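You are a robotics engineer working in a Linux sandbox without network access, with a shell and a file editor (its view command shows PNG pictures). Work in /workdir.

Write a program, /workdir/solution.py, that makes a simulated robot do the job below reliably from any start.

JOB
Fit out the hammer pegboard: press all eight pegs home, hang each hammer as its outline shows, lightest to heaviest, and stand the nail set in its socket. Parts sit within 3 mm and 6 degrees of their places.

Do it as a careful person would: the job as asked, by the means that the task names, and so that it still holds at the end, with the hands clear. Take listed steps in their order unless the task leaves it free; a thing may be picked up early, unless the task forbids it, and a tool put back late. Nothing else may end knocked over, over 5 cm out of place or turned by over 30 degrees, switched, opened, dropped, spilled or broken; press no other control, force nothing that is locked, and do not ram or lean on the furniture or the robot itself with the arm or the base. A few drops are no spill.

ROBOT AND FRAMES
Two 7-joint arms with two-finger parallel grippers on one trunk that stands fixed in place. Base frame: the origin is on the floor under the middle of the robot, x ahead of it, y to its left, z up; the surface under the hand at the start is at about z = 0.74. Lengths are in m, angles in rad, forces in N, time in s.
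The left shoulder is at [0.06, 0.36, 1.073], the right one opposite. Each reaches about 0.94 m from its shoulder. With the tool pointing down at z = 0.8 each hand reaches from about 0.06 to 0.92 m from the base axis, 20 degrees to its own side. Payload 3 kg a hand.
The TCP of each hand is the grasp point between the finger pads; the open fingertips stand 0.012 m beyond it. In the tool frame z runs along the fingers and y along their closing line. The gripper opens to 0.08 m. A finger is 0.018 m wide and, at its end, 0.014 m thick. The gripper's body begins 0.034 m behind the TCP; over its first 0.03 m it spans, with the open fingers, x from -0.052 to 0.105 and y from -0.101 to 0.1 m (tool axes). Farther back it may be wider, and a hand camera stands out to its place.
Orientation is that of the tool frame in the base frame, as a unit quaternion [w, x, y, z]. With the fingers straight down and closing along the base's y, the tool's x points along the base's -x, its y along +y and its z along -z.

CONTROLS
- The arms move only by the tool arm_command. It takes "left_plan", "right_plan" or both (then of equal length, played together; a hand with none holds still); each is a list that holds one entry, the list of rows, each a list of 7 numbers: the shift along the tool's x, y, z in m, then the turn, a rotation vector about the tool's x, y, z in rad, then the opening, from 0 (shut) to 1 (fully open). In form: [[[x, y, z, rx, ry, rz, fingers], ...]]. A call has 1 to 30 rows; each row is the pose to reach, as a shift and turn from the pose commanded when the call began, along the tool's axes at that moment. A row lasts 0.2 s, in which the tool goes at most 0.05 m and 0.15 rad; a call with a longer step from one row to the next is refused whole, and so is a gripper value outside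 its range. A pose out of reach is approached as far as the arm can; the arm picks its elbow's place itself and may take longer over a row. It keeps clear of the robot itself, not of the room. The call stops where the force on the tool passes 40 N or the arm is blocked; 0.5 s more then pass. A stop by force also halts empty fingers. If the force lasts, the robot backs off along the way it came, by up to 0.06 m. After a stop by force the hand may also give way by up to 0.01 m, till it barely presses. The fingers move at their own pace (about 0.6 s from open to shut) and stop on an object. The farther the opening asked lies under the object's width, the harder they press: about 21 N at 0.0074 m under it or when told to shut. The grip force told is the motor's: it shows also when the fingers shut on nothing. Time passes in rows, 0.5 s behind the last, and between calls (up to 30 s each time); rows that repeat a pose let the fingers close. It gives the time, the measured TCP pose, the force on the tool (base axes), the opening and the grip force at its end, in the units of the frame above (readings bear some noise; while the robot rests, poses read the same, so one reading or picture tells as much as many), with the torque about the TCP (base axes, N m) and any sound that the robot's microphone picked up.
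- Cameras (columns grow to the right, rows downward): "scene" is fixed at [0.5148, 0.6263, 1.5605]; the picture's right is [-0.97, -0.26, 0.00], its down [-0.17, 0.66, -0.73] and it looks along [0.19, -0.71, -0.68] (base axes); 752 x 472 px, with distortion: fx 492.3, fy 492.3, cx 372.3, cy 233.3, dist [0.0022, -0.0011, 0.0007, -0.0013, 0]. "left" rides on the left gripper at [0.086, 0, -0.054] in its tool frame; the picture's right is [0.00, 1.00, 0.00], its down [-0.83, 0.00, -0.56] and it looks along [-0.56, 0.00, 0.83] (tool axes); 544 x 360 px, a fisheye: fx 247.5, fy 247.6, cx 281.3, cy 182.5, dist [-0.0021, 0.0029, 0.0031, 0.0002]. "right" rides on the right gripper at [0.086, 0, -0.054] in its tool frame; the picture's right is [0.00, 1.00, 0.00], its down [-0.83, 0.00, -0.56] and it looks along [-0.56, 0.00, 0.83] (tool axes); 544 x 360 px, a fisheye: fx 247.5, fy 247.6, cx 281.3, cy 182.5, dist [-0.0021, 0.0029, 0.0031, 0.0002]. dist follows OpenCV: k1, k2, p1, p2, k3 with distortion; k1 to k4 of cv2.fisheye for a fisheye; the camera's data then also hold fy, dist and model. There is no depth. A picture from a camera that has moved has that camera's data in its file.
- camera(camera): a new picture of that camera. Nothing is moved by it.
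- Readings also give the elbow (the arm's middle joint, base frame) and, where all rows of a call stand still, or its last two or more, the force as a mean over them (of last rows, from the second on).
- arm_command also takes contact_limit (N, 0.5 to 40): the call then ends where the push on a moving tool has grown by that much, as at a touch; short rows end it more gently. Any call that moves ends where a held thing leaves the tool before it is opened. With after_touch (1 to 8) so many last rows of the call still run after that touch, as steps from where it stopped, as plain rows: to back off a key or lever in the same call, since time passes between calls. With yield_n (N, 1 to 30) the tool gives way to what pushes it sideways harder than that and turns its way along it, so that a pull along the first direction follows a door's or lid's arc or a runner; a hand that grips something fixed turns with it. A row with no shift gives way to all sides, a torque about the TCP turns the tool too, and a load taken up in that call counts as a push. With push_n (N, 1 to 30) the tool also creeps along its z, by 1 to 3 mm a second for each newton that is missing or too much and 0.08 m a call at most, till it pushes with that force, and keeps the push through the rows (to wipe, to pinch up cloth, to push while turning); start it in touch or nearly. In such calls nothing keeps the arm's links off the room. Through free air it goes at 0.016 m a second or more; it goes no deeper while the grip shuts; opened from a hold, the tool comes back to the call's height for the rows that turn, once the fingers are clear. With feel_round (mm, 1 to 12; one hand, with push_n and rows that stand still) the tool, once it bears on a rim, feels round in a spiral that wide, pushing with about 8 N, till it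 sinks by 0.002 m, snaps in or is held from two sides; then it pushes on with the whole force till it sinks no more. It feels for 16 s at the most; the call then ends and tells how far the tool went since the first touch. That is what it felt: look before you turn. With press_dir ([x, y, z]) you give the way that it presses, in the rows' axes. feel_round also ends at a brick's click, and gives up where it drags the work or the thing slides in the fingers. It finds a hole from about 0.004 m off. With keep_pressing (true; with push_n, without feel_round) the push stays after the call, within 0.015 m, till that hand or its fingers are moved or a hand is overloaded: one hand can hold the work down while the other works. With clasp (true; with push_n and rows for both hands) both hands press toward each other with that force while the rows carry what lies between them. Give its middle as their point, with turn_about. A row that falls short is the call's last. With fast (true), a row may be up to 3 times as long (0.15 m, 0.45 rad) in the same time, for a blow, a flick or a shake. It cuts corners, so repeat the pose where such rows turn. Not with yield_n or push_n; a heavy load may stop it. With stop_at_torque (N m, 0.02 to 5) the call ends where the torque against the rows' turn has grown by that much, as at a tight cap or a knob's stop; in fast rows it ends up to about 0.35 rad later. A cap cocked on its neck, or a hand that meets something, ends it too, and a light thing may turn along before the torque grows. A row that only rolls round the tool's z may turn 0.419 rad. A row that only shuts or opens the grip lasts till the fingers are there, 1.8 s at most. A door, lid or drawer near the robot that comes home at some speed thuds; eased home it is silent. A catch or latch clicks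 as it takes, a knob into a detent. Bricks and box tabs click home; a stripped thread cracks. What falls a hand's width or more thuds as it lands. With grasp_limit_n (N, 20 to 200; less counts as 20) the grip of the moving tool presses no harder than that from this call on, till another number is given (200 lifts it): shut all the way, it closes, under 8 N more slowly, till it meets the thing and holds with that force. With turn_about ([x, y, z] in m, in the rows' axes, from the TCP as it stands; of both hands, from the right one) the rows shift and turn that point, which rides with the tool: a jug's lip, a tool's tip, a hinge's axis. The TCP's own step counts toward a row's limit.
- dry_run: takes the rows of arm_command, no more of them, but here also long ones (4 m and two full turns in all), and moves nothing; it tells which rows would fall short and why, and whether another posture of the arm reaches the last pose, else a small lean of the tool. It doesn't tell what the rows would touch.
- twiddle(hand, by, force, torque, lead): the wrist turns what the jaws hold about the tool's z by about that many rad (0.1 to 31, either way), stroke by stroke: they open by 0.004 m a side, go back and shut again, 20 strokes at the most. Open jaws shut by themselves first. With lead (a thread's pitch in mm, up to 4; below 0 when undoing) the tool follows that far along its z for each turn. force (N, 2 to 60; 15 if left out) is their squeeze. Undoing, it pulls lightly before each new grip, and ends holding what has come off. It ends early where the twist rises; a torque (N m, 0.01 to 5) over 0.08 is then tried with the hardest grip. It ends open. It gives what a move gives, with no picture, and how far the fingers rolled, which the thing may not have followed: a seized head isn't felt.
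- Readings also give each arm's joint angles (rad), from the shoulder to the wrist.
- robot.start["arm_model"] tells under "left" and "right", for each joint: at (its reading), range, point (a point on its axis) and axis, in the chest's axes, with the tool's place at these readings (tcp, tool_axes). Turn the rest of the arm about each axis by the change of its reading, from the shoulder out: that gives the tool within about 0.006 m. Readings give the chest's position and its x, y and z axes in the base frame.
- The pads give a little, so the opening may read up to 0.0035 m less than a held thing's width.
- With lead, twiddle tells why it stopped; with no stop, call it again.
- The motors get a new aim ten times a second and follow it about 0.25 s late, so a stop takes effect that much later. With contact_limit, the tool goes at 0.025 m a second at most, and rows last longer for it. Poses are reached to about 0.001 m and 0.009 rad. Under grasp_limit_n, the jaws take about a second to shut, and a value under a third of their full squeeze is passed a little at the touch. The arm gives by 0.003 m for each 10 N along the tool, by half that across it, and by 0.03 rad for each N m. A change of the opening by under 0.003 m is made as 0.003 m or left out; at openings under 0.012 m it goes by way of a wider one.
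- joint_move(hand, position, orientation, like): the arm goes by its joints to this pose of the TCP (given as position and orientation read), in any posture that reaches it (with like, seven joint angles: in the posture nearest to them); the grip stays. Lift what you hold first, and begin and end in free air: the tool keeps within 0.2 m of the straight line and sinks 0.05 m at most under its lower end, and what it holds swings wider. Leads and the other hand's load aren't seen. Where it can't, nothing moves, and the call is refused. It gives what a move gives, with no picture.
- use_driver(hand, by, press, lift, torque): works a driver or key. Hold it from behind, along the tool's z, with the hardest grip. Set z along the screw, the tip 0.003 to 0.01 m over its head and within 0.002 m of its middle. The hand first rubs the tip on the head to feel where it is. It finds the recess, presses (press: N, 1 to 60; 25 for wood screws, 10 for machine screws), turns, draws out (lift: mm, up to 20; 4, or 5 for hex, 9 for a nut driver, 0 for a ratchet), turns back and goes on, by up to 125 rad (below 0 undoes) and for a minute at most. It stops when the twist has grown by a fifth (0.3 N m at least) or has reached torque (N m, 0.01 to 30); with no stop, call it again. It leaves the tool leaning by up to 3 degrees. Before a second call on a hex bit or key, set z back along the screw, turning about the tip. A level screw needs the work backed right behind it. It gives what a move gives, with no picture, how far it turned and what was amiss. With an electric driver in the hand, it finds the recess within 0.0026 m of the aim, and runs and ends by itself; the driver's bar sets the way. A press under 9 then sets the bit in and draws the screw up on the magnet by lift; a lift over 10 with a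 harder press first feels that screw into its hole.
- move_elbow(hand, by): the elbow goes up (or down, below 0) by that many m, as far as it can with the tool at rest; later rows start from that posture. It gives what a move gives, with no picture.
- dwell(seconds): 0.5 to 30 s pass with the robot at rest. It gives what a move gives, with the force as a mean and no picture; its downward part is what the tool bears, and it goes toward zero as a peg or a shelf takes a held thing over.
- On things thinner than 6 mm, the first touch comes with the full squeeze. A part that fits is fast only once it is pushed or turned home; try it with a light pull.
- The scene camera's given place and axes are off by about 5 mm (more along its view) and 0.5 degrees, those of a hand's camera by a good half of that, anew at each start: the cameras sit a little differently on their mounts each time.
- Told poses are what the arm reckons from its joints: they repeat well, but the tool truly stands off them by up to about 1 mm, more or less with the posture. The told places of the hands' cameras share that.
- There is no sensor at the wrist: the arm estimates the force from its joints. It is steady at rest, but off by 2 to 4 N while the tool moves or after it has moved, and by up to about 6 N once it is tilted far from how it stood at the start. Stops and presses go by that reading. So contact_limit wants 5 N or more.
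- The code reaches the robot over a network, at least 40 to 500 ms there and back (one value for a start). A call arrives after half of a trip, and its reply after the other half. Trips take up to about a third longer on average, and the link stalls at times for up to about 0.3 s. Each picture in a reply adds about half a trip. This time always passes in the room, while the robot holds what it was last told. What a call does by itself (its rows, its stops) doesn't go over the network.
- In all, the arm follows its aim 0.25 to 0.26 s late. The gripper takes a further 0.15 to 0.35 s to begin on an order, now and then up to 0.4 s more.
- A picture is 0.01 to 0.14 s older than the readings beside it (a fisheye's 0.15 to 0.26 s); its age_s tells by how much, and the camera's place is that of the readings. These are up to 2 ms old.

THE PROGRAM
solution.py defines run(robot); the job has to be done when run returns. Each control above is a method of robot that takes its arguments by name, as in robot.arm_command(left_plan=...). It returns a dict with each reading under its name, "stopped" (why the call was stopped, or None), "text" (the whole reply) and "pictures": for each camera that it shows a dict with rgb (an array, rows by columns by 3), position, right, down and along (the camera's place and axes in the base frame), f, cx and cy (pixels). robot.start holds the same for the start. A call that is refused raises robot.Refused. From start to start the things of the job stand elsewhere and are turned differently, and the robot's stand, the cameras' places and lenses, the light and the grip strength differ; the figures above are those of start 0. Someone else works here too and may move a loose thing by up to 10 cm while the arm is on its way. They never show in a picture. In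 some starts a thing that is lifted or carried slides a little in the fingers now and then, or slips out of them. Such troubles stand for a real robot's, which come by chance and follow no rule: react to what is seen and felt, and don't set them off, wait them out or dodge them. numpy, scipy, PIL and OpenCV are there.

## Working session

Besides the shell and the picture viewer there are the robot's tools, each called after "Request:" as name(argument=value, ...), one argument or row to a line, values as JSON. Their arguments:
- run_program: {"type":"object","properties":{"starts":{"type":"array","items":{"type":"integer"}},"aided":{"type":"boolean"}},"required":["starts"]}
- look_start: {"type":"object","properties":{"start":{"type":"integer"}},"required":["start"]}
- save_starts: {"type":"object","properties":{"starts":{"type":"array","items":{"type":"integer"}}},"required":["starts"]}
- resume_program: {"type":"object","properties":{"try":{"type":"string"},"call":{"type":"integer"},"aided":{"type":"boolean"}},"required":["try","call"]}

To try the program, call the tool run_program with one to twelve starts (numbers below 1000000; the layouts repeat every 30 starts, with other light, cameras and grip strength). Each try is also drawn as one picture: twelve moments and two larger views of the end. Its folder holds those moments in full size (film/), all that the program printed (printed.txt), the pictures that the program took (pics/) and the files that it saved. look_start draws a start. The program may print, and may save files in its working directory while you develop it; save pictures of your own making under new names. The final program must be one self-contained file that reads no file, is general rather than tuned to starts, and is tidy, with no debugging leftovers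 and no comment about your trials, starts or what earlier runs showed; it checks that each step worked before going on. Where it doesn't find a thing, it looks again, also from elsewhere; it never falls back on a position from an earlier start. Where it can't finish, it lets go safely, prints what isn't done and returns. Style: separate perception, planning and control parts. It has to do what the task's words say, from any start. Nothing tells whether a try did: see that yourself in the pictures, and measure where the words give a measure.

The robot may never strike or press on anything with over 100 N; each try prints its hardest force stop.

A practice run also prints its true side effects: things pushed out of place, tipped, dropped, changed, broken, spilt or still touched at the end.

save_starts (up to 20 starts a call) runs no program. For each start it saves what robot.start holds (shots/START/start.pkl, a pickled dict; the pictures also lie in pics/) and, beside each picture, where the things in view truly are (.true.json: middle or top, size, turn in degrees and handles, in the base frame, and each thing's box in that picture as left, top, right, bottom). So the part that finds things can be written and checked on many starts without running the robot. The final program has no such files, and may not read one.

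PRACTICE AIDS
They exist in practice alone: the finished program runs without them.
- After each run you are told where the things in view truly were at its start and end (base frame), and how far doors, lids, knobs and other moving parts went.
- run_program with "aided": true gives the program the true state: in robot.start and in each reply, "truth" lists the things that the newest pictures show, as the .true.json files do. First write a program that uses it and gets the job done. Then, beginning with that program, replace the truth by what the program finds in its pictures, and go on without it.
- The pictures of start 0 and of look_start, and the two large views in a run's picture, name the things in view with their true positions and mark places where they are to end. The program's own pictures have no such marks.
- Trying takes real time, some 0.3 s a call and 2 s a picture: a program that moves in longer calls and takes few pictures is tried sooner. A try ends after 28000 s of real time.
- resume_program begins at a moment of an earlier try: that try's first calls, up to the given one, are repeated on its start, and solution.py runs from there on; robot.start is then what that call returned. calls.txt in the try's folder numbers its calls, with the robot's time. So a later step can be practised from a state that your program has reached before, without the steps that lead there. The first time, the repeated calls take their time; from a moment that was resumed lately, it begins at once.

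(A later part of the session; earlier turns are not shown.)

```bash
cd /workdir; cat src/g_job.py
```

```text
# ======================================================================================
# The job
# ======================================================================================

class Job:
    TRIES = 10
    OUTLOOKS = [(-0.1, 0.14, 0.3), (-0.1, -0.14, 0.3), (-0.2, 0.25, 0.22), (-0.2, -0.36, 0.22), (-0.15, 0, 0.2),
                (-0.08, 0.25, 0.2), (-0.08, -0.3, 0.2), (-0.27, 0.08, 0.18), (-0.27, -0.15, 0.18), (-0.15, -0.5, 0.3)]

    def __init__(self, robot):
        self.arms = [Arm(robot, side) for side in ("left", "right")]
        self.rests = {arm: rest_posture(arm.kinematics, arm.posture) for arm in self.arms}
        self.pegs = [Part(PEG) for _ in PEG_HOMES]
        self.hammers, self.nail_set = [Part(kind) for kind in HAMMERS], Part(NAIL_SET)
        self.tools = self.hammers + [self.nail_set]
        self.scene = Scene(None, self.pegs + self.tools)
        self.outlooks = cycle(self.OUTLOOKS)
        self.carrier = None    # the arm that has a part in a grasp for its home
        self.setbacks = 0      # in the present step

    def run(self):
        if not self.attempt("finding the board", self.find_board):
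            print("Not done: the board was not found, so nothing was moved.")
            return
        self.attempt("finding the parts", self.find_parts)
        for _ in range(2):
            for title, action, target in self.open_steps():
                self.attempt(title, action, target)
            self.attempt("last look", self.inspect)
            if not self.open_steps():
                break
        for arm in self.arms:
            self.attempt("clearing the hands", self.retire, arm)
        undone = [title for title, _, _ in self.open_steps()]
        print(f"Not done: {', '.join(undone)}." if undone else "Done: the pegs, the hammers and the nail set are home.")

    def open_steps(self):
        """What is still to do, in its order. The row of pegs ends at the side that the arms reach best."""
        holes = list(enumerate(PEG_HOMES, 1))[::-1 if self.scene.board[1, 3] > 0 else 1]
        steps = [(f"peg {number} from the left", self.press_peg, home) for number, home in holes
                 if not any(peg.done and peg.home is home for peg in self.pegs)]
        steps += [(part.kind.name, self.hang, part) for part in self.hammers if not part.done]
        return steps + [(NAIL_SET.name, self.stand, self.nail_set)] * (not self.nail_set.done)

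    def attempt(self, title, action, *arguments):
        """Tries a step till it works, backing out after each setback; tells whether it did."""
        for self.setbacks in range(self.TRIES):
            try:
                for arm in self.arms:
                    arm.leave()
                action(*arguments)
                return True
            except Setback as setback:
                print(f"{title}: {setback}")
        return False

    # ---- Looking

    def find_board(self):
        views = [arm.look() for arm in self.arms]
        self.scene.board = search_board(views)
        fit = fit_board(views, self.scene, 0.012, 10)
        if fit.support < SEEN:
            for arm in self.arms:
                arm.leave(shift(-0.02, 0, 0.015) @ arm.aim @ turn(y=-0.05))
            raise Setback("it doesn't show from here")
        self.set_board(fit.pose)
        self.update(views, self.tools)

    def find_parts(self):
        views = [view for outlook in self.OUTLOOKS[:2] for view in self.look_at(*outlook)]
        fit = fit_board(views, self.scene, 0.005, 8)
        if fit.support >= SEEN:
            self.set_board(fit.pose)
        self.update(views, self.tools)

    def set_board(self, pose):
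        """Stands the board level on the table, and takes the pegs to be in their rack till a near look says not."""
        x, y, _ = placed(pose, OUTLINES_MIDDLE)
        self.scene.board = shift(x, y, TABLE_HEIGHT) @ turn(z=np.arctan2(pose[1, 0], pose[0, 0]))
        for peg, place in zip(self.pegs, RACK_PLACES):
            peg.pose = self.scene.board @ place

    def look_at(self, x, y, span, z=0.04):
        """A list with a hand's view of a point of the board's frame, empty if no hand gets there."""
        target = placed(self.scene.board, (x, y, z))
        for arm in self.arms[::1 if y > 0 else -1]:
            passage = self.planner(arm).best(looking_passages(target, self.scene.board, span))
            if passage:
                self.travel(arm, passage)
                return [arm.look()]
        return []

    def update(self, views, wanted):
        """Renews the poses of the wanted parts and of the loose tools near by: about where they were, else anywhere.

        A wanted part that should show and doesn't is lost; another stays an obstacle till it is seen elsewhere.
        """
        doubtful = {}
        for part in dict.fromkeys([*wanted, *self.loose(self.tools)]) if views else ():
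            if part.pose is None:
                doubtful[part] = UNSEEN
            elif part in wanted or any(view.range_to(part.shape, part.pose) < NEAR for view in views):
                fit = fit_resting(views, self.scene, part, part.pose)
                if fit.visible < (0.2 if part in wanted else 0.5):
                    continue
                if fit.support > SURE:
                    part.pose = fit.pose
                else:
                    doubtful[part] = fit
        for part, there in doubtful.items():
            elsewhere = search_resting(views, self.scene, part)
            if elsewhere.support >= max(SEEN, there.support + (0.1 if part in wanted else 0.25)):
                part.pose = elsewhere.pose
            elif part in wanted:
                part.pose = there.pose if there.support >= SEEN else None

    def loose(self, parts):
        return [part for part in parts if part.home is None and all(arm.part is not part for arm in self.arms)]

    def look_around(self, wanted):
        """Looks over the bench from one place after another till none of these parts is lost."""
        for count in range(len(self.OUTLOOKS)):
            lost = [part for part in wanted if part.pose is None]
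            if lost and (count < 2 or lost == wanted):
                self.update(self.look_at(*next(self.outlooks)), lost)

    def look_closely(self, part):
        x, y, _ = placed(inv(self.scene.board) @ part.pose, (0, 0, -part.kind.length / 2))
        self.update(self.look_at(x, y, 0.2), [part])

    def renew_grasp(self, arm):
        """Looks how the held part sits in the hand; gives the view with that part masked, or None if it can't tell."""
        view, part = arm.look(), arm.part
        fit = fit_held(view, arm.pose, part.kind, arm.grasp)
        if fit.support < SEEN:
            return None
        arm.grasp = inv(fit.pose) @ arm.pose
        view.fingers |= view.cover(part.shape, fit.pose, 4)
        return view

    def board_in(self, view):
        """The board as a hand's camera has it, which cancels what that camera is off by."""
        fit = fit_board([view], self.scene, 0.003, 8)
        if fit.support < SEEN:
            raise Setback("the board doesn't show as it should")
        return fit.pose

    def judge(self, view, part, board, leeway):
        """Notes how a part that was put at home sits there, or that it is gone if a second look agrees."""
        fit = fit_placed(view, self.scene, part, board @ part.home)
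        if fit.visible < 0.15:
            return
        needed, (x, y, z) = SURE if part.kind is PEG else 0.8 * SEEN, part.home[:3, 3]
        for view in self.look_at(x, y, 0.2, z) if fit.support < needed else ():
            board = self.board_in(view)
            fit = fit_placed(view, self.scene, part, board @ part.home)
        if fit.support < needed:
            part.lose()
            return
        part.pose = self.scene.board @ inv(board) @ fit.pose
        part.done = misplacement(part.kind, board @ part.home, fit.pose) < leeway

    def inspect(self):
        """Looks whether all that was put at home is still there."""
        self.put_down()
        for side in (1, -1):
            for view, part in product(self.look_at(-0.03, 0.13 * side, 0.27, 0.24), self.tools):
                if part.home is not None and part.home[1, 3] * side > 0:
                    self.judge(view, part, self.board_in(view), 2)

    # ---- Getting about

    def other(self, arm):
        return self.arms[arm is self.arms[0]]

    def planner(self, arm, other_parked=True):
        room, other = Room(self.scene), self.other(arm)
        room.add_arm(other.kinematics, self.rests[other] if other_parked else other.posture)
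        return Planner(arm.kinematics, arm.posture, room, np.clip(self.setbacks - 2, 0, 3))

    def planners(self):
        return {arm: self.planner(arm) for arm in self.arms}

    def go(self, arm, posture):
        stops = self.planner(arm, other_parked=False).route(posture, arm.points())
        if stops is None:
            raise Setback(f"no clear way for the {arm.side} arm")
        if distance(arm.pose, arm.kinematics.pose(stops[0])) > 0.01:
            arm.leave(arm.kinematics.pose(stops[0]))
        for stop in stops[1:]:
            arm.swing(stop)

    def park(self, arm):
        if norm(arm.posture - self.rests[arm]) > 0.3:
            self.go(arm, self.rests[arm])

    def travel(self, arm, passage):
        """Takes an arm to the start of a passage, with the other one out of its way."""
        self.park(self.other(arm))
        self.go(arm, passage.posture)
        if distance(arm.pose, passage.poses[0]) > 0.005:
            arm.leave(passage.poses[0])

    def retire(self, arm):
        self.put_down()
        self.park(arm)

    # ---- Handling

    def approach(self, arm, passage):
        """Looks at a passage's part and follows it till the fingers are there; gives the poses that are left."""
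        part, expected = passage.part, passage.part.pose
        arm.open(passage.opening)
        self.travel(arm, passage)
        if part.home is None:
            self.update([arm.look()], [part])
        if part.pose is None:
            raise Setback("it is not where it was")
        passage = replace(passage, poses=[part.pose @ inv(expected) @ pose for pose in passage.poses])
        change = step_between(arm.aim, passage.poses[0])
        if norm(change[:3]) > 0.015 or norm(change[3:]) > 0.1 or self.planner(arm).gap(passage) < MM:
            raise Setback("things lie otherwise than they did")
        hover, grip, *onward = passage.poses
        if arm.feel(line(hover, grip, 2)[0], 0.012, touch=15) > 3 * MM or arm.feel(grip) > 3 * MM:
            raise Setback("the fingers met something on their way")
        return onward

    def grip(self, arm, passage):
        """Follows a passage till the fingers hold its part; gives the poses that are left."""
        part, onward = passage.part, self.approach(arm, passage)
        arm.shut()
        part.lose()
        if not arm.holds(part.kind, passage.grasp):
            arm.open(passage.opening)
            raise Setback("the fingers didn't close on it")
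        arm.part, arm.first_grasp, arm.grasp = part, passage.grasp, passage.grasp
        return onward

    def pick(self, arm, passage):
        arm.leave(*self.grip(arm, passage))

    def slide(self, arm, passage):
        """Moves a part along the top that it lies on, between the fingers or before them, and looks where it ends."""
        arm.feel((self.grip if passage.grips else self.approach)(arm, passage)[-1], 0.004)
        passage.part.pose = arm.pose @ inv(passage.grasp)
        arm.open(passage.opening)
        arm.leave(backed(arm.aim))
        self.look_closely(passage.part)

    def lay(self, arm, places):
        """Lays the held part down at one of these poses, which come with their costs.

        If it has pivoted too far for the hand to lay it level, the top that it is set on turns it back.
        """
        part, board = arm.part, self.scene.board
        self.renew_grasp(arm)
        grasps = (arm.grasp, 0), (arm.first_grasp, 2)
        passage = self.planner(arm).best([laying_passage(part, pose, grasp, board, cost + extra)
                                          for pose, cost in places for grasp, extra in grasps])
        if passage is None:
            raise Setback("no place to lay it down")
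        self.travel(arm, passage)
        _, near, down, away = passage.poses
        if arm.feel(near, 0.012, touch=15) > 3 * MM:
            raise Setback("it met something on its way down")
        if arm.feel(down, 0.002) > 8 * MM and is_upright(passage.goal):
            arm.press(-board[:3, 2], 10, feel_round=4)
            arm.ease_off()
        part.pose = board @ passage.goal
        arm.open(passage.opening)
        arm.leave(away)

    def put_down(self):
        for arm in self.arms:
            if arm.part:
                kind = arm.part.kind
                self.lay(arm, standing_places(kind, self.scene) + lying_places(kind, self.scene.board))

    def rearrange(self, part):
        """Puts a part where it can be fetched from, or at least where it can be picked; tells whether it could."""
        planners, board = self.planners(), self.scene.board
        slides = sliding_passages(part, board, Room(self.scene))
        if relay := plan_relay(planners, part, self.scene):
            arm, pick, places = relay
            self.pick(arm, pick)
            self.lay(arm, places)
        elif slide := best_choice(planners, slides):
            self.slide(*slide)
        elif pick := best_choice(planners, freeing_passages(part, board)):
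            self.pick(*pick)
            self.put_down()
        elif slide := best_choice(planners, [replace(slide, carried=None) for slide in slides if slide.grips]):
            self.slide(*slide)
        else:
            return False
        return True

    def make_fetchable(self, part):
        """Rearranges a part, or else a tool that lies against it, once a near look has borne out that it must be."""
        if self.rearrange(part):
            return
        against = [tool for tool in self.loose(self.scene.standing([part, *self.pegs])) if tool.touches(part)]
        if self.setbacks < 2 or not any(self.rearrange(tool) for tool in against):
            self.look_closely(part)
            raise Setback("no grasp takes it home")

    def take(self, parts, home):
        """Picks one of these like parts in a grasp that takes it home."""
        self.carrier = None
        self.put_down()
        for _ in range(3):
            self.look_around(parts)
            found = [part for part in parts if part.pose is not None]
            if not found:
                raise Setback("it is nowhere to be seen")
            lying = [part for part in found if not is_upright(part.pose)]
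            for group in [[part for part in found if part not in lying]] + [[part] for part in lying]:
                plan = group and plan_fetch(self.planners(), group, home, self.scene.board)
                if plan:
                    self.carrier = plan[0]
                    self.pick(*plan)
                    return
            if lying:
                self.make_fetchable(lying[0])
        raise Setback("no grasp takes it home")

    def bring(self, parts, home):
        """Brings one of these parts before its home; gives the arm, the passage there and the board as seen now."""
        if not (self.carrier and self.carrier.part in parts):
            self.take(parts, home)
        arm = self.carrier
        passage = self.planner(arm).best(homing_passages(arm.part, home, arm.grasp, self.scene.board))
        if passage is None:
            self.put_down()
            raise Setback("no way home in that grasp")
        self.travel(arm, passage)
        if arm.feel(passage.poses[1], 0.012, touch=15) > 3 * MM:
            raise Setback("it met something on its way to the board")
        view = self.renew_grasp(arm)
        if view is None:
            self.put_down()
            raise Setback("it didn't show in the hand as it should")
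        board = self.board_in(view)
        if self.planner(arm).gap(homing_passage(arm.part, passage.goal, arm.grasp, self.scene.board)) < 0:
            raise Setback("it has slid in the fingers")
        return arm, homing_passage(arm.part, passage.goal, arm.grasp, board), board

    def release(self, arm, passage, home, board=None):
        """Lets go of a part at its home, draws back and looks how it sits, less strictly each time it is put there."""
        part = arm.part
        part.home, part.pose, part.placings = home, self.scene.board @ home, part.placings + 1
        arm.open(passage.opening)
        arm.leave(shift(*(passage.poses[-1] - passage.poses[-2])[:3, 3]) @ arm.aim)
        view = arm.look()
        leeway = 0.8 + 0.1 * part.placings if part.kind in HAMMERS else 1.5
        self.judge(view, part, self.board_in(view) if board is None else board, leeway)
        if not part.done:
            raise Setback("it isn't at its place" if part.home is None else "it doesn't sit right")

    # ---- The steps

    def press_peg(self, home):
        begun = [peg for peg in self.pegs if peg.home is home]
        if begun:
            self.push_home(begun[0])
            return
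        arm, passage, board = self.bring([peg for peg in self.pegs if peg.home is None], home)
        peg, inward = arm.part, board[:3, 0]

        def depth():
            return placed(inv(board) @ arm.pose @ inv(arm.grasp), (0, 0, -PEG.length))[0]

        arm.glide(moved(passage.poses[1], board, x=LOOK_GAP - 4 * MM))
        arm.feel(passage.poses[2], 0.002)
        for options in ({}, {"feel_round": 4}):
            if depth() < 4 * MM:
                arm.press(inward, 12, **options)
        if depth() < 4 * MM:
            raise Setback("it didn't find its hole")
        snapped = arm.snap_in(inward)
        if not snapped:
            self.renew_grasp(arm)
            if depth() < 7 * MM:
                raise Setback("it didn't go into its hole")
        self.release(arm, passage, home)
        if not snapped:
            peg.done = False
            raise Setback("it didn't snap in")

    def push_home(self, peg):
        push = best_choice(self.planners(), pushing_passages(peg, self.scene.board))
        if push is None:
            raise Setback("no way to push it")
        arm, passage = push
        arm.shut()
        self.travel(arm, passage)
        arm.glide(passage.poses[1])
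        arm.feel(passage.poses[2], 0.0015)
        peg.placings += 1
        snapped = arm.snap_in(self.scene.board[:3, 0])
        arm.leave()
        arm.open(0.05)
        view = arm.look()
        self.judge(view, peg, self.board_in(view), 1.5 if snapped else 0.3 + 0.15 * peg.placings)
        if not peg.done:
            raise Setback("it still isn't home")

    def hang(self, part):
        pegs = [peg for peg in self.pegs if peg.done and abs(peg.home[1, 3] - part.kind.home[1, 3]) < 0.035]
        if len(pegs) < 2:
            return
        arm, passage, board = self.bring([part], part.kind.home)
        _, before, inside, over, home, _ = passage.poses
        arm.glide(before)
        if arm.feel(inside, 0.005) > 4 * MM:
            raise Setback("it met a peg on its way in")
        arm.feel(over, 0.003, touch=7)
        arm.feel(home, 0.001, touch=5)
        self.release(arm, passage, part.kind.home, board)

    def stand(self, part):
        if part.home is not None:
            self.inspect()
            return
        arm, passage, board = self.bring([part], part.kind.home)
        _, _, over, home, _ = passage.poses
        arm.glide(over)
        if arm.feel(moved(home, board, z=-3 * MM), 0.003) > 12 * MM:
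            raise Setback("it didn't go into its socket")
        self.release(arm, passage, part.kind.home, board)


def run(robot):
    Job(robot).run()
```

```bash
cd /workdir; cat dev/h1.py; echo ------; cat dev/y12.py; echo ------; cat dev/z2.py; echo ------; cat dev/T.py; echo -----; cat dev/sb.sh dev/show.sh dev/v1.py; ls
```

```text
exec(open('/workdir/dev/T.py').read())
KB={k.badge:k for k in HAMMERS+[PEG,NAIL_SET]}
def scene_of(run,n):
    Z=pickle.load(open(glob.glob(f'/workdir/runs/{run}*/scenes.pkl')[0],'rb')); b,parts,Q=Z[n]
    return Scene(b,[Part(KB[k],p,h,d) for k,p,h,d in parts]),Q
CASES=[('025_start1',259,'yellow'),('025_start2',257,'yellow'),('025_start2',362,'black'),('025_start4',306,'green'),('025_start4',373,'black'),('025_start6',264,'yellow'),('025_start9',281,'yellow')]
if __name__=='__main__':
    ims=[]
    for run,n,key in CASES:
        S,L,V=runviews(run); sc,Q=scene_of(run,n); v=V[max(k for k in V if k<=n)]
        items=[(p.shape,p.pose) for p in sc.standing() if p.kind in HAMMERS and p.home is None and v.range_to(p.shape,p.pose)<0.3]
        ims.append(overlay(v,items,(60,20,500,340),1,0.8)); p=[p for p in sc.parts if p.kind.badge==key][0]; loc=inv(sc.board)@p.pose
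        print(run,n,key,(loc[:3,3]*1000).round(),loc[:3,2].round(2),loc[:3,0].round(2))
    save('a',tile(ims,3))
------
exec(open('/workdir/dev/h1.py').read().split('if __name__')[0]) if 0 else exec(open('/workdir/dev/T.py').read())
S,L,V=runviews('030_start53023')
sc=pickle.load(open('/workdir/runs/030_start53023/scenes.pkl','rb'))
b,parts,_=sc[391]; pose=parts[-1][1]; k=NAIL_SET; mid=shift(z=-0.052)
def d(f): return f'{f.support:.2f} {f.weakest:.2f} mid {(placed(f.pose,(0,0,-0.052))*1000).round(1)} tilt {np.degrees(np.arcsin(f.pose[2,2])):.1f} head {np.degrees(np.arctan2(*f.pose[1::-1,2])):.1f} roll {np.degrees(f.pose[2,1]):.0f}'
print([x for x in V if x>367][:10], (placed(pose,(0,0,-0.052))*1000))
ims=[]
for ks in ([374],[382],[388],[391],[394],[388,394],[382,388],[374,388]):
    sights=[(V[n],k.shape,V[n].fingers) for n in ks]
    flat=fit_shape(sights,pose,[0,0.01,0.01,0.06,0,0],10,mid); print(ks,'flat',d(flat))
    for sl in ([0.008,0.01,0.01,0.06,0.08,0],[0.015,0.01,0.01,0.06,0.25,0.3]):
        f=fit_shape(sights,flat.pose,sl,10,mid); print('    ',d(f))
    ims.append(overlay(V[ks[-1]],[(k.shape,f.pose)],k=4))
save('a',tile(ims,4))
------
# offline: random lying poses of a dropped part; which plan exists?
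src=open('/workdir/dev/q3.py').read().split('def sim')[0]; exec(src)
def setup(s,key,rng):
    S=start(s); K={h:Kinematics(S['arm_model'][h],S['chest position']) for h in('left','right')}
    PK={h:rest_posture(K[h],np.array(S[h+'_joint angles'])) for h in K}
    sc=true_scene(s); b=sc.board
    n=7 if key=='peg' else 8
    order=list(rng.permutation(8))
    for k in range(n): p=sc.parts[order[k]]; p.home=PEG_HOMES[k]; p.pose=b@p.home; p.done=True
    if key=='peg': part=sc.parts[order[n]]; home=PEG_HOMES[n]
    else:
        i=list(KINDS).index(key); part=sc.parts[8+i]; home=part.kind.home
        for p in sc.parts[8:8+i]: p.home=p.kind.home; p.pose=b@p.home; p.done=True
    part.pose=None; room=Room(sc); kind=part.kind
    while True:
        y=rng.uniform(-0.25,0.25) if key=='peg' else rng.uniform(-0.42,-0.15) if key=='nail' else home[1,3]+rng.uniform(-0.15,0.15)
        pose=laid_down(b,kind,b@shift(rng.uniform(-0.3,-0.005),y)@turn(z=rng.uniform(-np.pi,np.pi))@LYING@shift(z=kind.balance))
        pts=placed(pose,kind.skin); loc=placed(inv(b),pts)
        if room.gaps(pts[None])[0]>0 and np.ptp(top_under(loc))<0.005: break
    part.pose=pose
    def planners():
        P={}
        for h in K:
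            r=Room(sc); g='left' if h=='right' else 'right'; r.add_arm(K[g],PK[g]); P[h]=Planner(K[h],PK[h],r)
        return P
    return sc,part,home,planners
def sim(a):
    key,seed=a; rng=np.random.default_rng(seed); s=seed%30
    sc,part,home,planners=setup(s,key,rng); b=sc.board; t0=time.time()
    loc=inv(b)@part.pose; c=placed(loc,(0,0,-part.kind.balance))
    o=f'{key} {seed} ({c[0]*1000:.0f},{c[1]*1000:.0f}) {np.degrees(np.arctan2(loc[1,2],loc[0,2])):.0f}:'
    for _ in range(5):
        if plan_fetch(planners(),[part],home,b): o+=' fetch'; break
        r=plan_relay(planners(),part,sc)
        if r and key=='peg' and not is_upright(r[2][0][0]): o+=' lay'+'E'*int(abs(r[1].grasp[2,1])>.9); part.pose=b@planners()[r[0]].best([laying_passage(part,p,r[1].grasp,b,c) for p,c in r[2]]).goal; continue
        if r:
            o+=' relay'
            if key=='peg' and len(sys.argv)>3: g=r[1].grasp; o+=f'_{np.arcsin(g[2,2]):.2f}_{int(g[1,1]<0)}_'
            break
        d=best_choice(planners(),sliding_passages(part,b,Room(sc)))
        if not d: o+=' NONE'; break
        name='drag' if d[1].grips else 'rake'
        new=d[1].poses[-1]@inv(d[1].grasp); o+=f' {name[:4]}{distance(new,part.pose)*1000:.0f}'; part.pose=new
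    else: o+=' NONE'
    return o+f' {time.time()-t0:.0f}s'
if __name__=='__main__':
    from multiprocessing import Pool
    with Pool(2) as P: R=P.map(sim,[(sys.argv[1],k) for k in range(int(sys.argv[2]))],1)
    from collections import Counter
    print(Counter(' '.join(w.rstrip('0123456789') for w in r.split(':')[1].split()[:-1]) for r in R))
    print(' | '.join(r.split(' ',1)[1].rsplit(' ',1)[0].replace(' NONE','') for r in R if 'NONE' in r)); print('ok',np.mean(['NONE' not in r for r in R]),'max time',max(int(r.split()[-1][:-1]) for r in R))
------
import sys,pickle,json,glob,time
for f in sorted(glob.glob('/workdir/src/[a-z]_*.py')): exec(compile(open(f).read(),f,'exec'))
np.set_printoptions(precision=4,suppress=True,linewidth=200)
def start(s): return pickle.load(open(f'/workdir/shots/{s}/start.pkl','rb'))
def save(n,im): cv2.imwrite(f'/workdir/view/{n}.png',np.clip(im,0,255).astype(np.uint8)[:,:,::-1])
def toolpose(S,h):
    q=S[h+'_orientation']; T=shift(*S[h+'_position']); T[:3,:3]=Rotation.from_quat([q[1],q[2],q[3],q[0]]).as_matrix(); return T
MOUNT0=shift(0.0861,0,-0.0542); MOUNT0[:3,:3]=Rotation.from_matrix(np.array([[0,1,0],[-0.8268,0,-0.5625],[-0.5625,0,0.8268]]).T).as_matrix()
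def truth(s):
    T={}
    for f in glob.glob(f'/workdir/shots/{s}/pics/*.true.json'):
        d=json.load(open(f)); d=d if isinstance(d,list) else d.get('things',d)
        for t in d: T.setdefault(t['name'],[]).append(t)
    pegs=np.array([t['centre'] for t in T['hammer peg']]); T['board']=shift(pegs[:,0].min()+0.248,(pegs[:,1].min()+pegs[:,1].max())/2,0.74); return T
LYING=turn(y=np.pi/2)
def true_pose(kind,t):
    P=kind.shape.points; c=(P.min(0)+P.max(0))/2
    return shift(*t['centre'])@turn(z=np.radians(t['yaw']+90))@LYING@turn(y=np.radians(t['tilt']-90))@shift(*-c)
def overlay(view,items,box=None,k=3,gamma=0.8):
    if box is None:
        uv=np.vstack([view.pixels(placed(p,s.points)) for s,p in items]); box=np.r_[np.maximum(uv.min(0)-12,0),np.minimum(uv.max(0)+12,view.rgb.shape[1::-1])].astype(int)
    im=cv2.resize(view.rgb[box[1]:box[3],box[0]:box[2]],None,fx=k,fy=k,interpolation=cv2.INTER_CUBIC); im=np.ascontiguousarray(255*(np.clip(im,0,255)/255)**gamma).astype(np.uint8)
    for s,p in items:
        _,uv,n,_=silhouette(view,s,p)
        for u in (uv-box[:2]+0.5)*k-0.5: cv2.circle(im,tuple(np.int32(u*8)),6,(0,255,255),-1,cv2.LINE_AA,3)
    return im
def tile(ims,n,w=None,h=None):
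    w=w or max(i.shape[1] for i in ims); h=h or max(i.shape[0] for i in ims); out=np.zeros((h*((len(ims)+n-1)//n),w*n,3),np.uint8)
    for k,i in enumerate(ims):
        f=min(1,w/i.shape[1],h/i.shape[0]); i=cv2.resize(i,None,fx=f,fy=f,interpolation=cv2.INTER_AREA)[:h,:w]; out[k//n*h:k//n*h+i.shape[0],k%n*w:k%n*w+i.shape[1]]=i
    return out
def logviews(run,s):
    S=start(s); M={h:calibrate_mount(S['pictures'][h],MOUNT0) for h in('left','right')}
    out=[]
    for tag,h,p,R,tr in pickle.load(open(f'/workdir/runs/{run}/log.pkl','rb')):
        v=View(p,told_camera_pose(p)) if h=='scene' else hand_view(p,toolpose(R,h),M[h],R[h+'_opening'])
        v.tag,v.hand,v.read,v.truth=tag,h,R,tr; v.tool=None if h=='scene' else toolpose(R,h); out.append(v)
    return out
KINDS=dict(zip(['yellow','green','black','white','nail'],HAMMERS+[NAIL_SET]))
def ortho(v,frame,xr,yr,res,grid=0.01,gamma=0.8):
    # picture: columns along -y, rows along -x of the frame
    xs=np.arange(xr[1],xr[0],-res); ys=np.arange(yr[1],yr[0],-res); X,Y=np.meshgrid(xs,ys,indexing='ij'); P=placed(frame,np.stack([X,Y,0*X],-1))
    vs=v if isinstance(v,list) else [v]
    im=np.mean([cv2.remap(w.rgb,np.float32(w.pixels(P)),None,cv2.INTER_CUBIC) for w in vs],0); im=np.ascontiguousarray(255*(np.clip(im,0,255)/255)**gamma).astype(np.uint8)
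    for t in np.arange(np.ceil(yr[0]/grid)*grid,yr[1],grid):
        u=int((yr[1]-t)/res); cv2.line(im,(u,0),(u,6),(0,0,255)); cv2.putText(im,f'{t*1000:.0f}',(u-10,16),0,0.33,(0,0,255))
    for t in np.arange(np.ceil(xr[0]/grid)*grid,xr[1],grid):
        u=int((xr[1]-t)/res); cv2.line(im,(0,u),(6,u),(0,0,255)); cv2.putText(im,f'{t*1000:.0f}',(8,u+3),0,0.33,(0,0,255))
    return im
def runviews(run):
    import os
    S,L=pickle.load(open(glob.glob(f'/workdir/runs/{run}*/log.pkl')[0],'rb'))
    M={h:calibrate_mount(S['pictures'][h],inv(toolpose(S,h))@told_camera_pose(S['pictures'][h])) for h in('left','right')}
    out={}; R=S
    for i,(n,kw,r) in enumerate(L):
        if 'left_position' in r and n!='camera': R=r
        if n=='camera':
            h=kw['camera']; p=r['pictures'][h]
            v=View(p,told_camera_pose(p)) if h=='scene' else hand_view(p,toolpose(R,h),M[h],R[h+'_opening'])
            v.hand,v.read,v.truth=h,R,r.get('truth'); v.tool=None if h=='scene' else toolpose(R,h); out[i+1]=v
    return S,L,out
-----
#!/bin/sh
# setbacks of runs
for d in /workdir/runs/$1*; do echo "== $d"; awk '/^  #/{n=$1} /^(peg [0-9]|[0-9]+ oz|nail set|last look|finding|clearing|Not done|Done|Traceback|calls)/{print n, $0} /LOST|FOUND|thud|passed its limit|left the/{if(n!="")print n, substr($0,1,170)}' $d/trace.txt | uniq -f1 -c | cut -c5-200; done
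#!/bin/sh
awk -v a=$2 -v b=$3 '/^  #/{n=substr($1,2)+0} n>=a&&n<=b' /workdir/runs/$1/trace.txt | cut -c1-${4:-190} | sed "s/  */ /g; s/{'contact_limit': \([0-9.]*\)}/CL\1/; s/the force on the tool changed by as much as was asked/TOUCH/; s/ dq 0.0.//" | uniq
exec(open('/workdir/dev/T.py').read())
ims=[]
for run,a,b,n in [x.split(':') for x in sys.argv[1:]]:
    S,L,V=runviews(run)
    for k in [k for k in V if int(a)<=k<=int(b)][:int(n)]:
        im=np.ascontiguousarray(np.clip(255*(V[k].rgb/255)**0.8,0,255).astype(np.uint8)); cv2.putText(im,f'{run[9:]} {k} {V[k].hand}',(10,20),0,0.6,(255,0,0),2); ims.append(im)
save('a',tile(ims,3))
__pycache__
dev
pics
runs
shots
solution.py
src
start0
view
```

```bash
cd /workdir; export OMP_NUM_THREADS=1; python3 dev/y12.py; dev/sb.sh 030_start53023; dev/sb.sh 030_start57107
```

```text
[374, 382, 388, 391, 394, 398, 402, 405, 409, 412] [ 706.2685 -379.2706  745.    ]
[374] flat 0.72 0.66 mid [ 702.2 -372.1  745. ] tilt 0.0 head -26.9 roll 0
     0.69 0.67 mid [ 701.9 -372.8  744.4] tilt -1.6 head -26.8 roll 0
     0.74 0.73 mid [ 702.3 -372.8  744.5] tilt -2.8 head -27.4 roll -3
[382] flat 0.36 0.22 mid [ 706.8 -382.   745. ] tilt 0.0 head -27.5 roll 0
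     0.36 0.24 mid [ 707.  -382.7  746.1] tilt -0.5 head -27.6 roll -0
     0.27 0.22 mid [ 706.8 -385.   746.3] tilt 4.4 head -28.3 roll 6
[388] flat 0.76 0.58 mid [ 704.8 -379.6  745. ] tilt 0.0 head -25.8 roll 0
     0.81 0.65 mid [ 707.  -381.3  748. ] tilt -7.9 head -24.3 roll 0
     0.96 0.96 mid [ 705.2 -381.7  753.3] tilt -12.0 head -23.7 roll -29
[391] flat 0.81 0.52 mid [ 706.2 -379.2  745. ] tilt 0.0 head -27.0 roll 0
     0.84 0.58 mid [ 707.6 -380.6  746.9] tilt -6.1 head -25.4 roll 0
     0.94 0.94 mid [ 703.2 -381.8  758.2] tilt -14.1 head -23.3 roll -16
[394] flat 0.78 0.68 mid [ 703.7 -380.1  745. ] tilt 0.0 head -24.6 roll -0
     0.79 0.75 mid [ 703.  -380.4  749.4] tilt -3.6 head -24.2 roll 0
     0.95 0.87 mid [ 702.5 -381.2  757.5] tilt -12.9 head -23.3 roll -25
[388, 394] flat 0.69 0.63 mid [ 703.7 -379.8  745. ] tilt 0.0 head -24.4 roll -0
     0.80 0.72 mid [ 703.2 -381.4  756.6] tilt -12.4 head -23.4 roll 0
     0.97 0.97 mid [ 703.3 -381.5  756.8] tilt -13.8 head -23.2 roll -27
[382, 388] flat 0.50 0.36 mid [ 704.4 -379.7  745. ] tilt 0.0 head -27.3 roll 0
     0.54 0.39 mid [ 707.  -380.7  744.9] tilt -4.4 head -25.2 roll 0
     0.60 0.41 mid [ 707.4 -381.2  746.4] tilt -6.6 head -24.6 roll -13
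[374, 388] flat 0.71 0.55 mid [ 704.7 -379.6  745. ] tilt 0.0 head -25.9 roll 0
     0.76 0.66 mid [ 709.9 -381.1  741.2] tilt -3.3 head -25.1 roll 0
     0.86 0.81 mid [ 710.  -381.3  741.1] tilt -4.4 head -25.2 roll -34
== /workdir/runs/030_start53023
  1 #367   #367 t=764 arm_c r [ 724.1 -384.3  824.7] F[0.1, -0.2, 0.1] o0.0  the held thing left the tool 
  1 #367 nail set: it slipped out of the fingers
  1 #372 update red FOUND 
  1 #380 nail set: things lie otherwise than they did
 18 #386 nail set: no grasp takes it home
  1 #471 Not done: nail set.
  1 #471 calls 471 t 1337.8 cpu 508.791432713
== /workdir/runs/030_start57107
  1 #446   #446 t=885 joint r [ 794.9 -318.   911.7] F[0.3, -3.4, 0.9] o0.0  dq 0.52 the held thing left the tool ['heard: thud, thud']
  1 #446 nail set: it slipped out of the fingers
  1 #452 update red FOUND 
 19 #460 nail set: no grasp takes it home
  1 #581 Not done: nail set.
  1 #581 calls 581 t 1286.3 cpu 332.522028498
```

View /workdir/view/a.png

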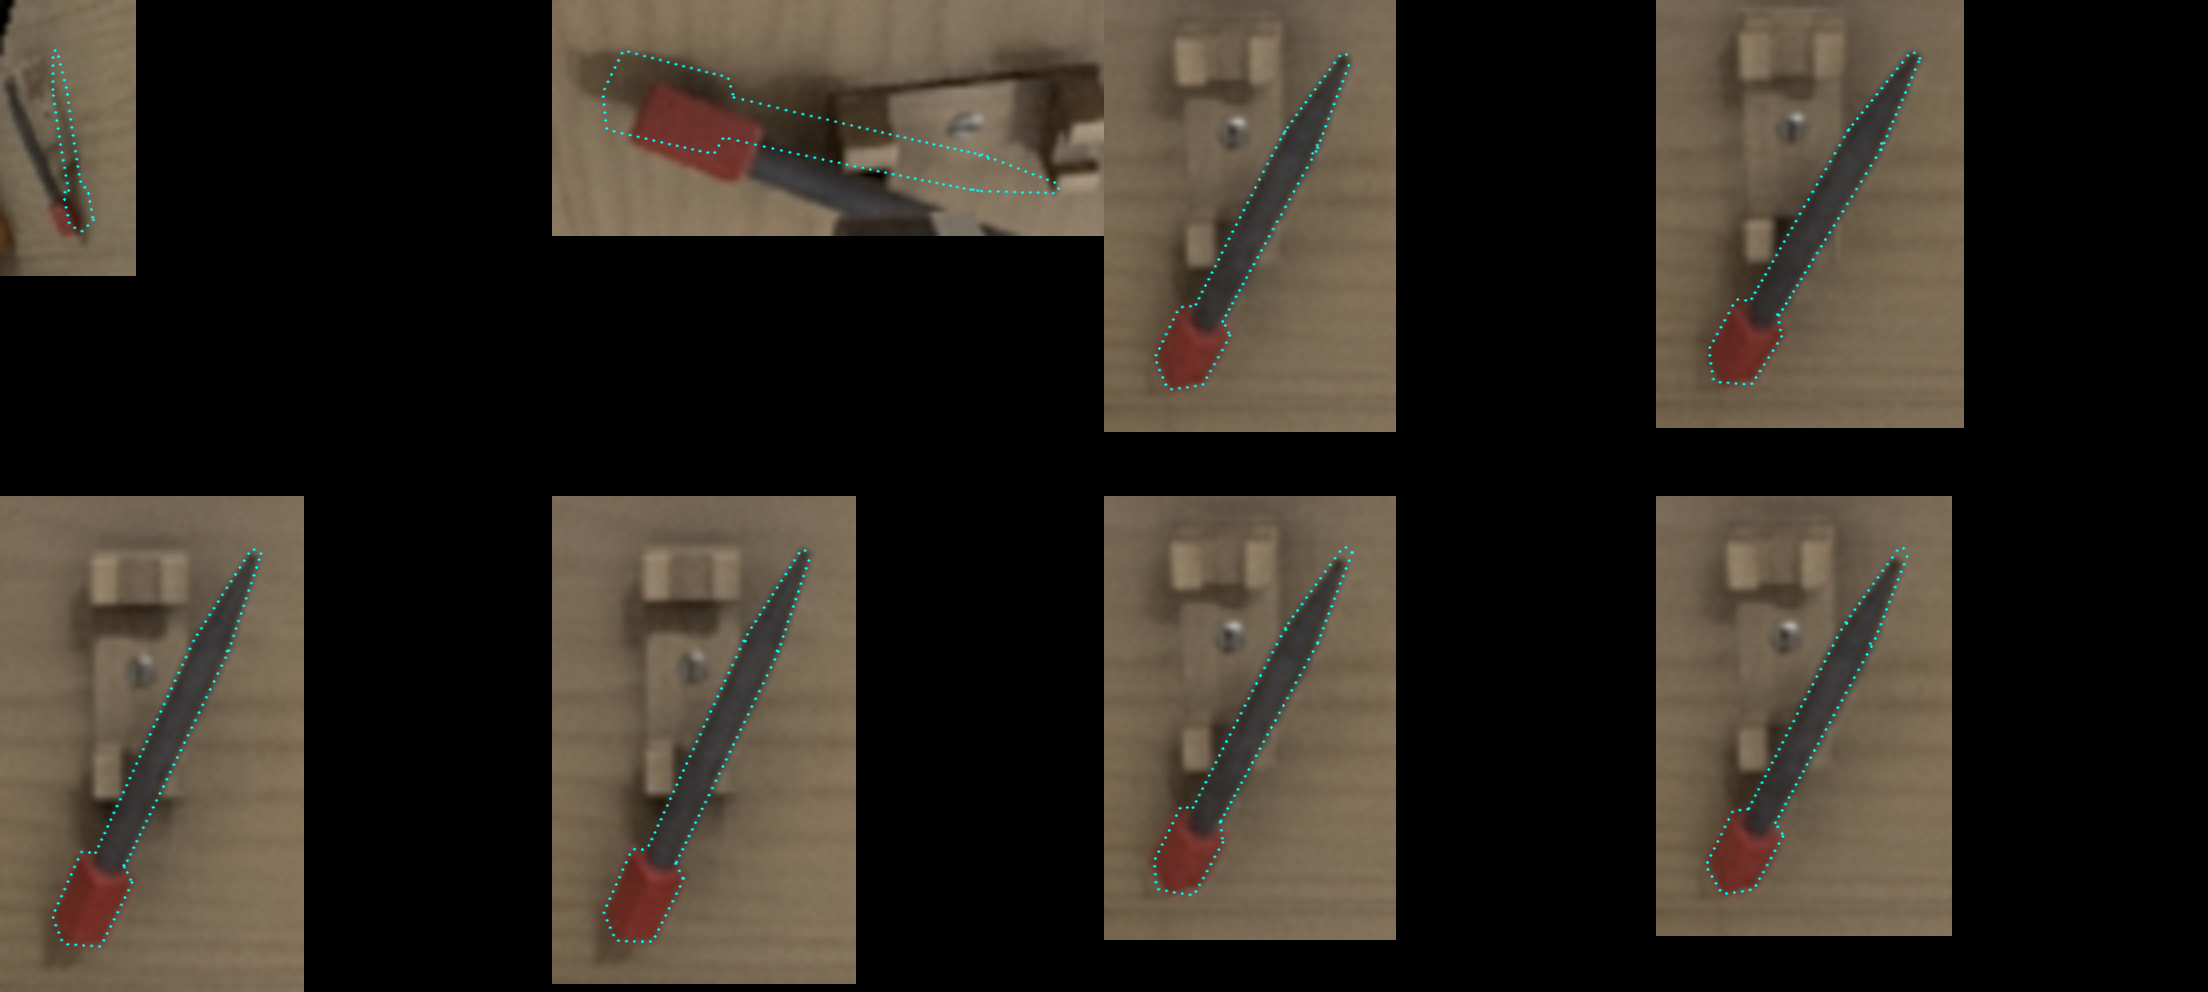

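```bash
cd /workdir; ls dev | tr '\n' ' '; echo; ls runs | tr '\n' ' '; echo; for f in dev/x_*.py; do echo $f $(wc -l < $f); done; cat dev/q3.py | head -30; df -h . | tail -1
```

```text
T.py ba1.py ba2.py ba3.pkl ba3.py ba4.pkl ba4.py ba5.py ba6.py base.py boardcams.pkl cam.py ds.py e1.py e2.py e3.py e4.py e5.py e6.py e7.py e8.py ed.py ev.py ev1.py ev2.py ext1.py ext2.py ext3.py fin.py h1.py h2.py h3.py h4.py hook.py kin.py kinb.py m1.py m2.py m3.py m4.py mk.sh mkx.sh mode mont.py p1.py p2.py p3.py p4.py p5.py p6.py p7.py pp.py prof.pkl q1.py q2.py q3.py q4.py q5.py q6.py q7.py r1.py resume.py s1.py s2.py s3.py sb.sh show.sh solution_027.py src_013 src_014 src_015 src_018 src_020 src_024 src_027 startcams.pkl sweep.py t1.py t2.py v1.py v2.py w1.pkl w1.py w2.py w3.py w4.py x_cal.py x_drop.py x_press.py x_second.py x_slip.py y1.py y10.py y11.py y12.py y2.py y3.py y4.py y5.py y6.py y7.py y8.py y9.py z1.py z2.py z3.py z4.py z5.pkl z5.py z6.py z7.pkl z7.py 
002_start1 004_start0 005_start0 006_start0 007_start3 008_start1 008_start10 008_start11 008_start12 008_start13 008_start2 008_start4 008_start5 008_start6 008_start7 008_start8 008_start9 009_start23 010_start13 011_start3 012_start3 013_start3 014_start0 014_start1 014_start11 014_start2 015_start1 016_start2 017_start130 017_start212 017_start334 017_start467 017_start588 017_start656 018_start1020 018_start10214 018_start11236 018_start12259 018_start2041 018_start3063 018_start4085 018_start5107 018_start6128 018_start7149 018_start8171 018_start9193 020_start13506 020_start14622 020_start15735 020_start16850 020_start17961 020_start19072 020_start20183 020_start21294 020_start22405 020_start23517 020_start24628 020_start25739 021_start21 021_start27 021_start6 021_start8 022_start0 022_start10 022_start3 022_start7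 023_start0 023_start11 023_start13 023_start5 023_start7 024_start16850 024_start17961 024_start30014 024_start31015 024_start32056 024_start33107 024_start34128 024_start35149 024_start36200 024_start37222 024_start38274 024_start39295 025_start1 025_start2 025_start4 025_start6 025_start8 025_start9 026_start1 026_start10 026_start2 026_start4 026_start6 026_start9 027_start40020 027_start41041 027_start42062 027_start43083 027_start44104 027_start45125 027_start46146 027_start47167 027_start48188 027_start49209 027_start50230 027_start51251 028_start51251 029_start13 029_start51251 030_start52002 030_start53023 030_start54044 030_start55065 030_start56086 030_start57107 030_start58128 030_start59149 030_start60170 030_start61191 030_start62212 030_start63233 
dev/x_cal.py 20
dev/x_drop.py 30
dev/x_press.py 21
dev/x_second.py 10
dev/x_slip.py 38
exec(open('/workdir/dev/T.py').read())
def true_scene(s):
    T=truth(s); b=T['board']; parts=[Part(PEG,b@p) for p in RACK_PLACES]
    for key,k in KINDS.items():
        t=[T[n][0] for n in T if key in n][0]; parts.append(Part(k,laid_down(b,k,true_pose(k,t))))
    return Scene(b,parts)
def sim(s):
    S=start(s); K={h:Kinematics(S['arm_model'][h],S['chest position']) for h in('left','right')}
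    Q={h:np.array(S[h+'_joint angles']) for h in K}
    PK={h:K[h].solve((shift(0.35,0.5*(1 if h=='left' else -1),1.2)@turn(y=np.pi))[None],Q[h][None],30,0.6)[0][0] for h in K}
    sc=true_scene(s); o=f'{s}:'; t0=time.time(); Q=dict(PK)
    def planners():
        P={}
        for h in K:
            r=Room(sc); g='left' if h=='right' else 'right'; r.add_arm(K[g],PK[g]); P[h]=Planner(K[h],Q[h],r)
        return P
    def go(h,p,load=None):
        g='left' if h=='right' else 'right'
        bad=''
        if norm(Q[g]-PK[g])>0.01:
            if planners()[g].route(PK[g],hand_points(0.04)) is None: bad+='!park'
            Q[g]=PK[g]
        pts=hand_points(p.opening)
        if load: pts=np.vstack([pts,placed(inv(p.grasp),load.kind.skin)])
        r=planners()[h].route(p.posture,pts)
        if r is None: bad+='!route'; pickle.dump((s,h,Q[h],p.posture,pts,sc.board,[(x.kind.badge,x.pose,x.done) for x in sc.parts]),open(f'/tmp/route{s}_{int(time.time())%1000}.pkl','wb')); print(h,Q[h].round(2),p.posture.round(2))
        q=p.posture[None]
        for T in p.poses: q=K[h].solve(T[None],q,6)[0]
        Q[h]=q[0]; return bad
    def finish(h,pick,home):
/dev/vda        252G  8.0G   74G  10% /
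```

```bash
cd /workdir; dev/show.sh 030_start52002 335 400 170 | tail -42
```

```text
update white [-0. -0.1 -0.3 -0.1 -0. -0. ] 
gap 5.4
 #364 t=712 arm_c r [733.2 55.3 788.9] F[-1.8, -0.7, 2.3] o43.7 CL15 
 #365 t=716 arm_c r [745.1 52.3 756.5] F[-1.6, 1.8, 2.6] o43.7 CL9.0 
 #366 t=718 arm_c r [745.1 52.4 756.6] F[-1.7, 2.1, 2.7] o19.6 
 #367 t=719 arm_c r [745.9 52.4 765.8] F[-1.6, 0.6, -4.2] o19.6 
 #368 t=720 arm_c r [745.1 52.5 776.2] F[-1.2, -0.4, -6.2] o19.6 
 #369 t=722 arm_c r [745.2 52.8 837.5] F[-0.9, -1.5, -6.5] o19.6 
 #370 t=724 arm_c r [728.1 51.5 854.8] F[-0.4, -0.5, -6.8] o19.6 
 #371 t=726 joint r [699. -34.1 918.4] F[0.6, -0.2, -5.4] o19.6 
 #372 t=728 joint r [691.5 -95.2 950. ] F[1.3, 0.9, -3.5] o19.6 
 #373 t=729 joint r [ 705.7 -168.9 966.4] F[2.1, -0.8, -0.8] o19.6 
 #374 t=731 joint r [ 735.5 -241.8 966.1] F[0.0, -0.5, 0.7] o19.6 
 #375 t=732 arm_c r [ 765.9 -242.6 965.8] F[-2.1, -2.2, 2.2] o19.6 CL15 
fit_held white s=0.97 v=0.45 w=0.96 moved [-1.7 -0.4 1.2 0. 12.6 1.2] (0.3s)
fit_board s=0.99 v=0.07 w=0.99 [870. -63.9 739.7] yaw 0.11 (0.2s)
gap 3.1
 #378 t=736 arm_c r [ 767.8 -241.1 964.4] F[0.6, -1.5, 1.8] o19.6 
 #379 t=742 arm_c r [ 847.8 -241.1 963.9] F[1.3, -2.8, 3.2] o19.6 CL9.0 
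 #380 t=743 arm_c r [ 847.9 -241.3 959.4] F[2.0, -3.1, 4.7] o19.6 CL7 
 #381 t=744 arm_c r [ 848. -241.4 957.1] F[1.9, -4.3, 5.1] o19.6 CL5 
 #382 t=746 arm_c r [ 848. -241.4 957. ] F[1.9, -4.0, 8.5] o42.6 
 #383 t=749 arm_c r [ 762.5 -242.2 956.8] F[2.8, 0.1, 7.3] o42.6 
fit_placed white s=0.99 v=0.60 w=0.99 off [ 0. 0.3 0.4 0.5 -1. 0.3] (0.2s)
misplacement 0.55 (0.0s)
plan_fetch right red cost 1.12 (0.8s)
 #386 t=752 arm_c r [ 762.6 -242.2 956.7] F[2.7, 0.0, 7.2] o34.7 
 #387 t=754 joint r [ 721.8 -290.8 952.5] F[3.5, -2.3, 5.0] o34.7 
 #388 t=756 joint r [ 698.1 -338.6 932.4] F[3.5, -0.1, 0.9] o34.7 
 #389 t=757 joint r [ 697.1 -386.1 888.3] F[0.4, 0.2, 1.0] o34.7 
 #390 t=759 joint r [ 713.8 -433.6 827.8] F[-0.9, 1.3, 1.8] o34.7 
seen ['re 0.97/1.00']
update red [ 0. -0.4 0. -0.1 -0. -0. ] 
gap 3.7
 #393 t=762 arm_c r [ 719.6 -434.7 793.4] F[-0.5, -0.5, 2.8] o34.7 CL15 
 #394 t=766 arm_c r [ 724.2 -434.6 758.5] F[-1.1, 1.1, 2.2] o34.7 CL9.0 
 #395 t=768 arm_c r [ 724.2 -434.7 758.4] F[-1.4, 0.8, 2.2] o10.4 
 #396 t=770 arm_c r [ 724.2 -434.4 768.5] F[-2.1, 0.7, -1.5] o10.4 
 #397 t=770 arm_c r [ 724.3 -434.4 779.3] F[-1.0, 1.1, -0.8] o10.4 
 #398 t=773 arm_c r [ 723.9 -434.5 838.8] F[-0.5, -1.1, -1.2] o10.4 
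 #399 t=775 joint r [ 703.8 -397.9 910.4] F[0.1, -0.5, -1.2] o10.4 
 #400 t=777 joint r [ 705.2 -366.7 952. ] F[1.8, -2.0, 2.4] o10.4 
```

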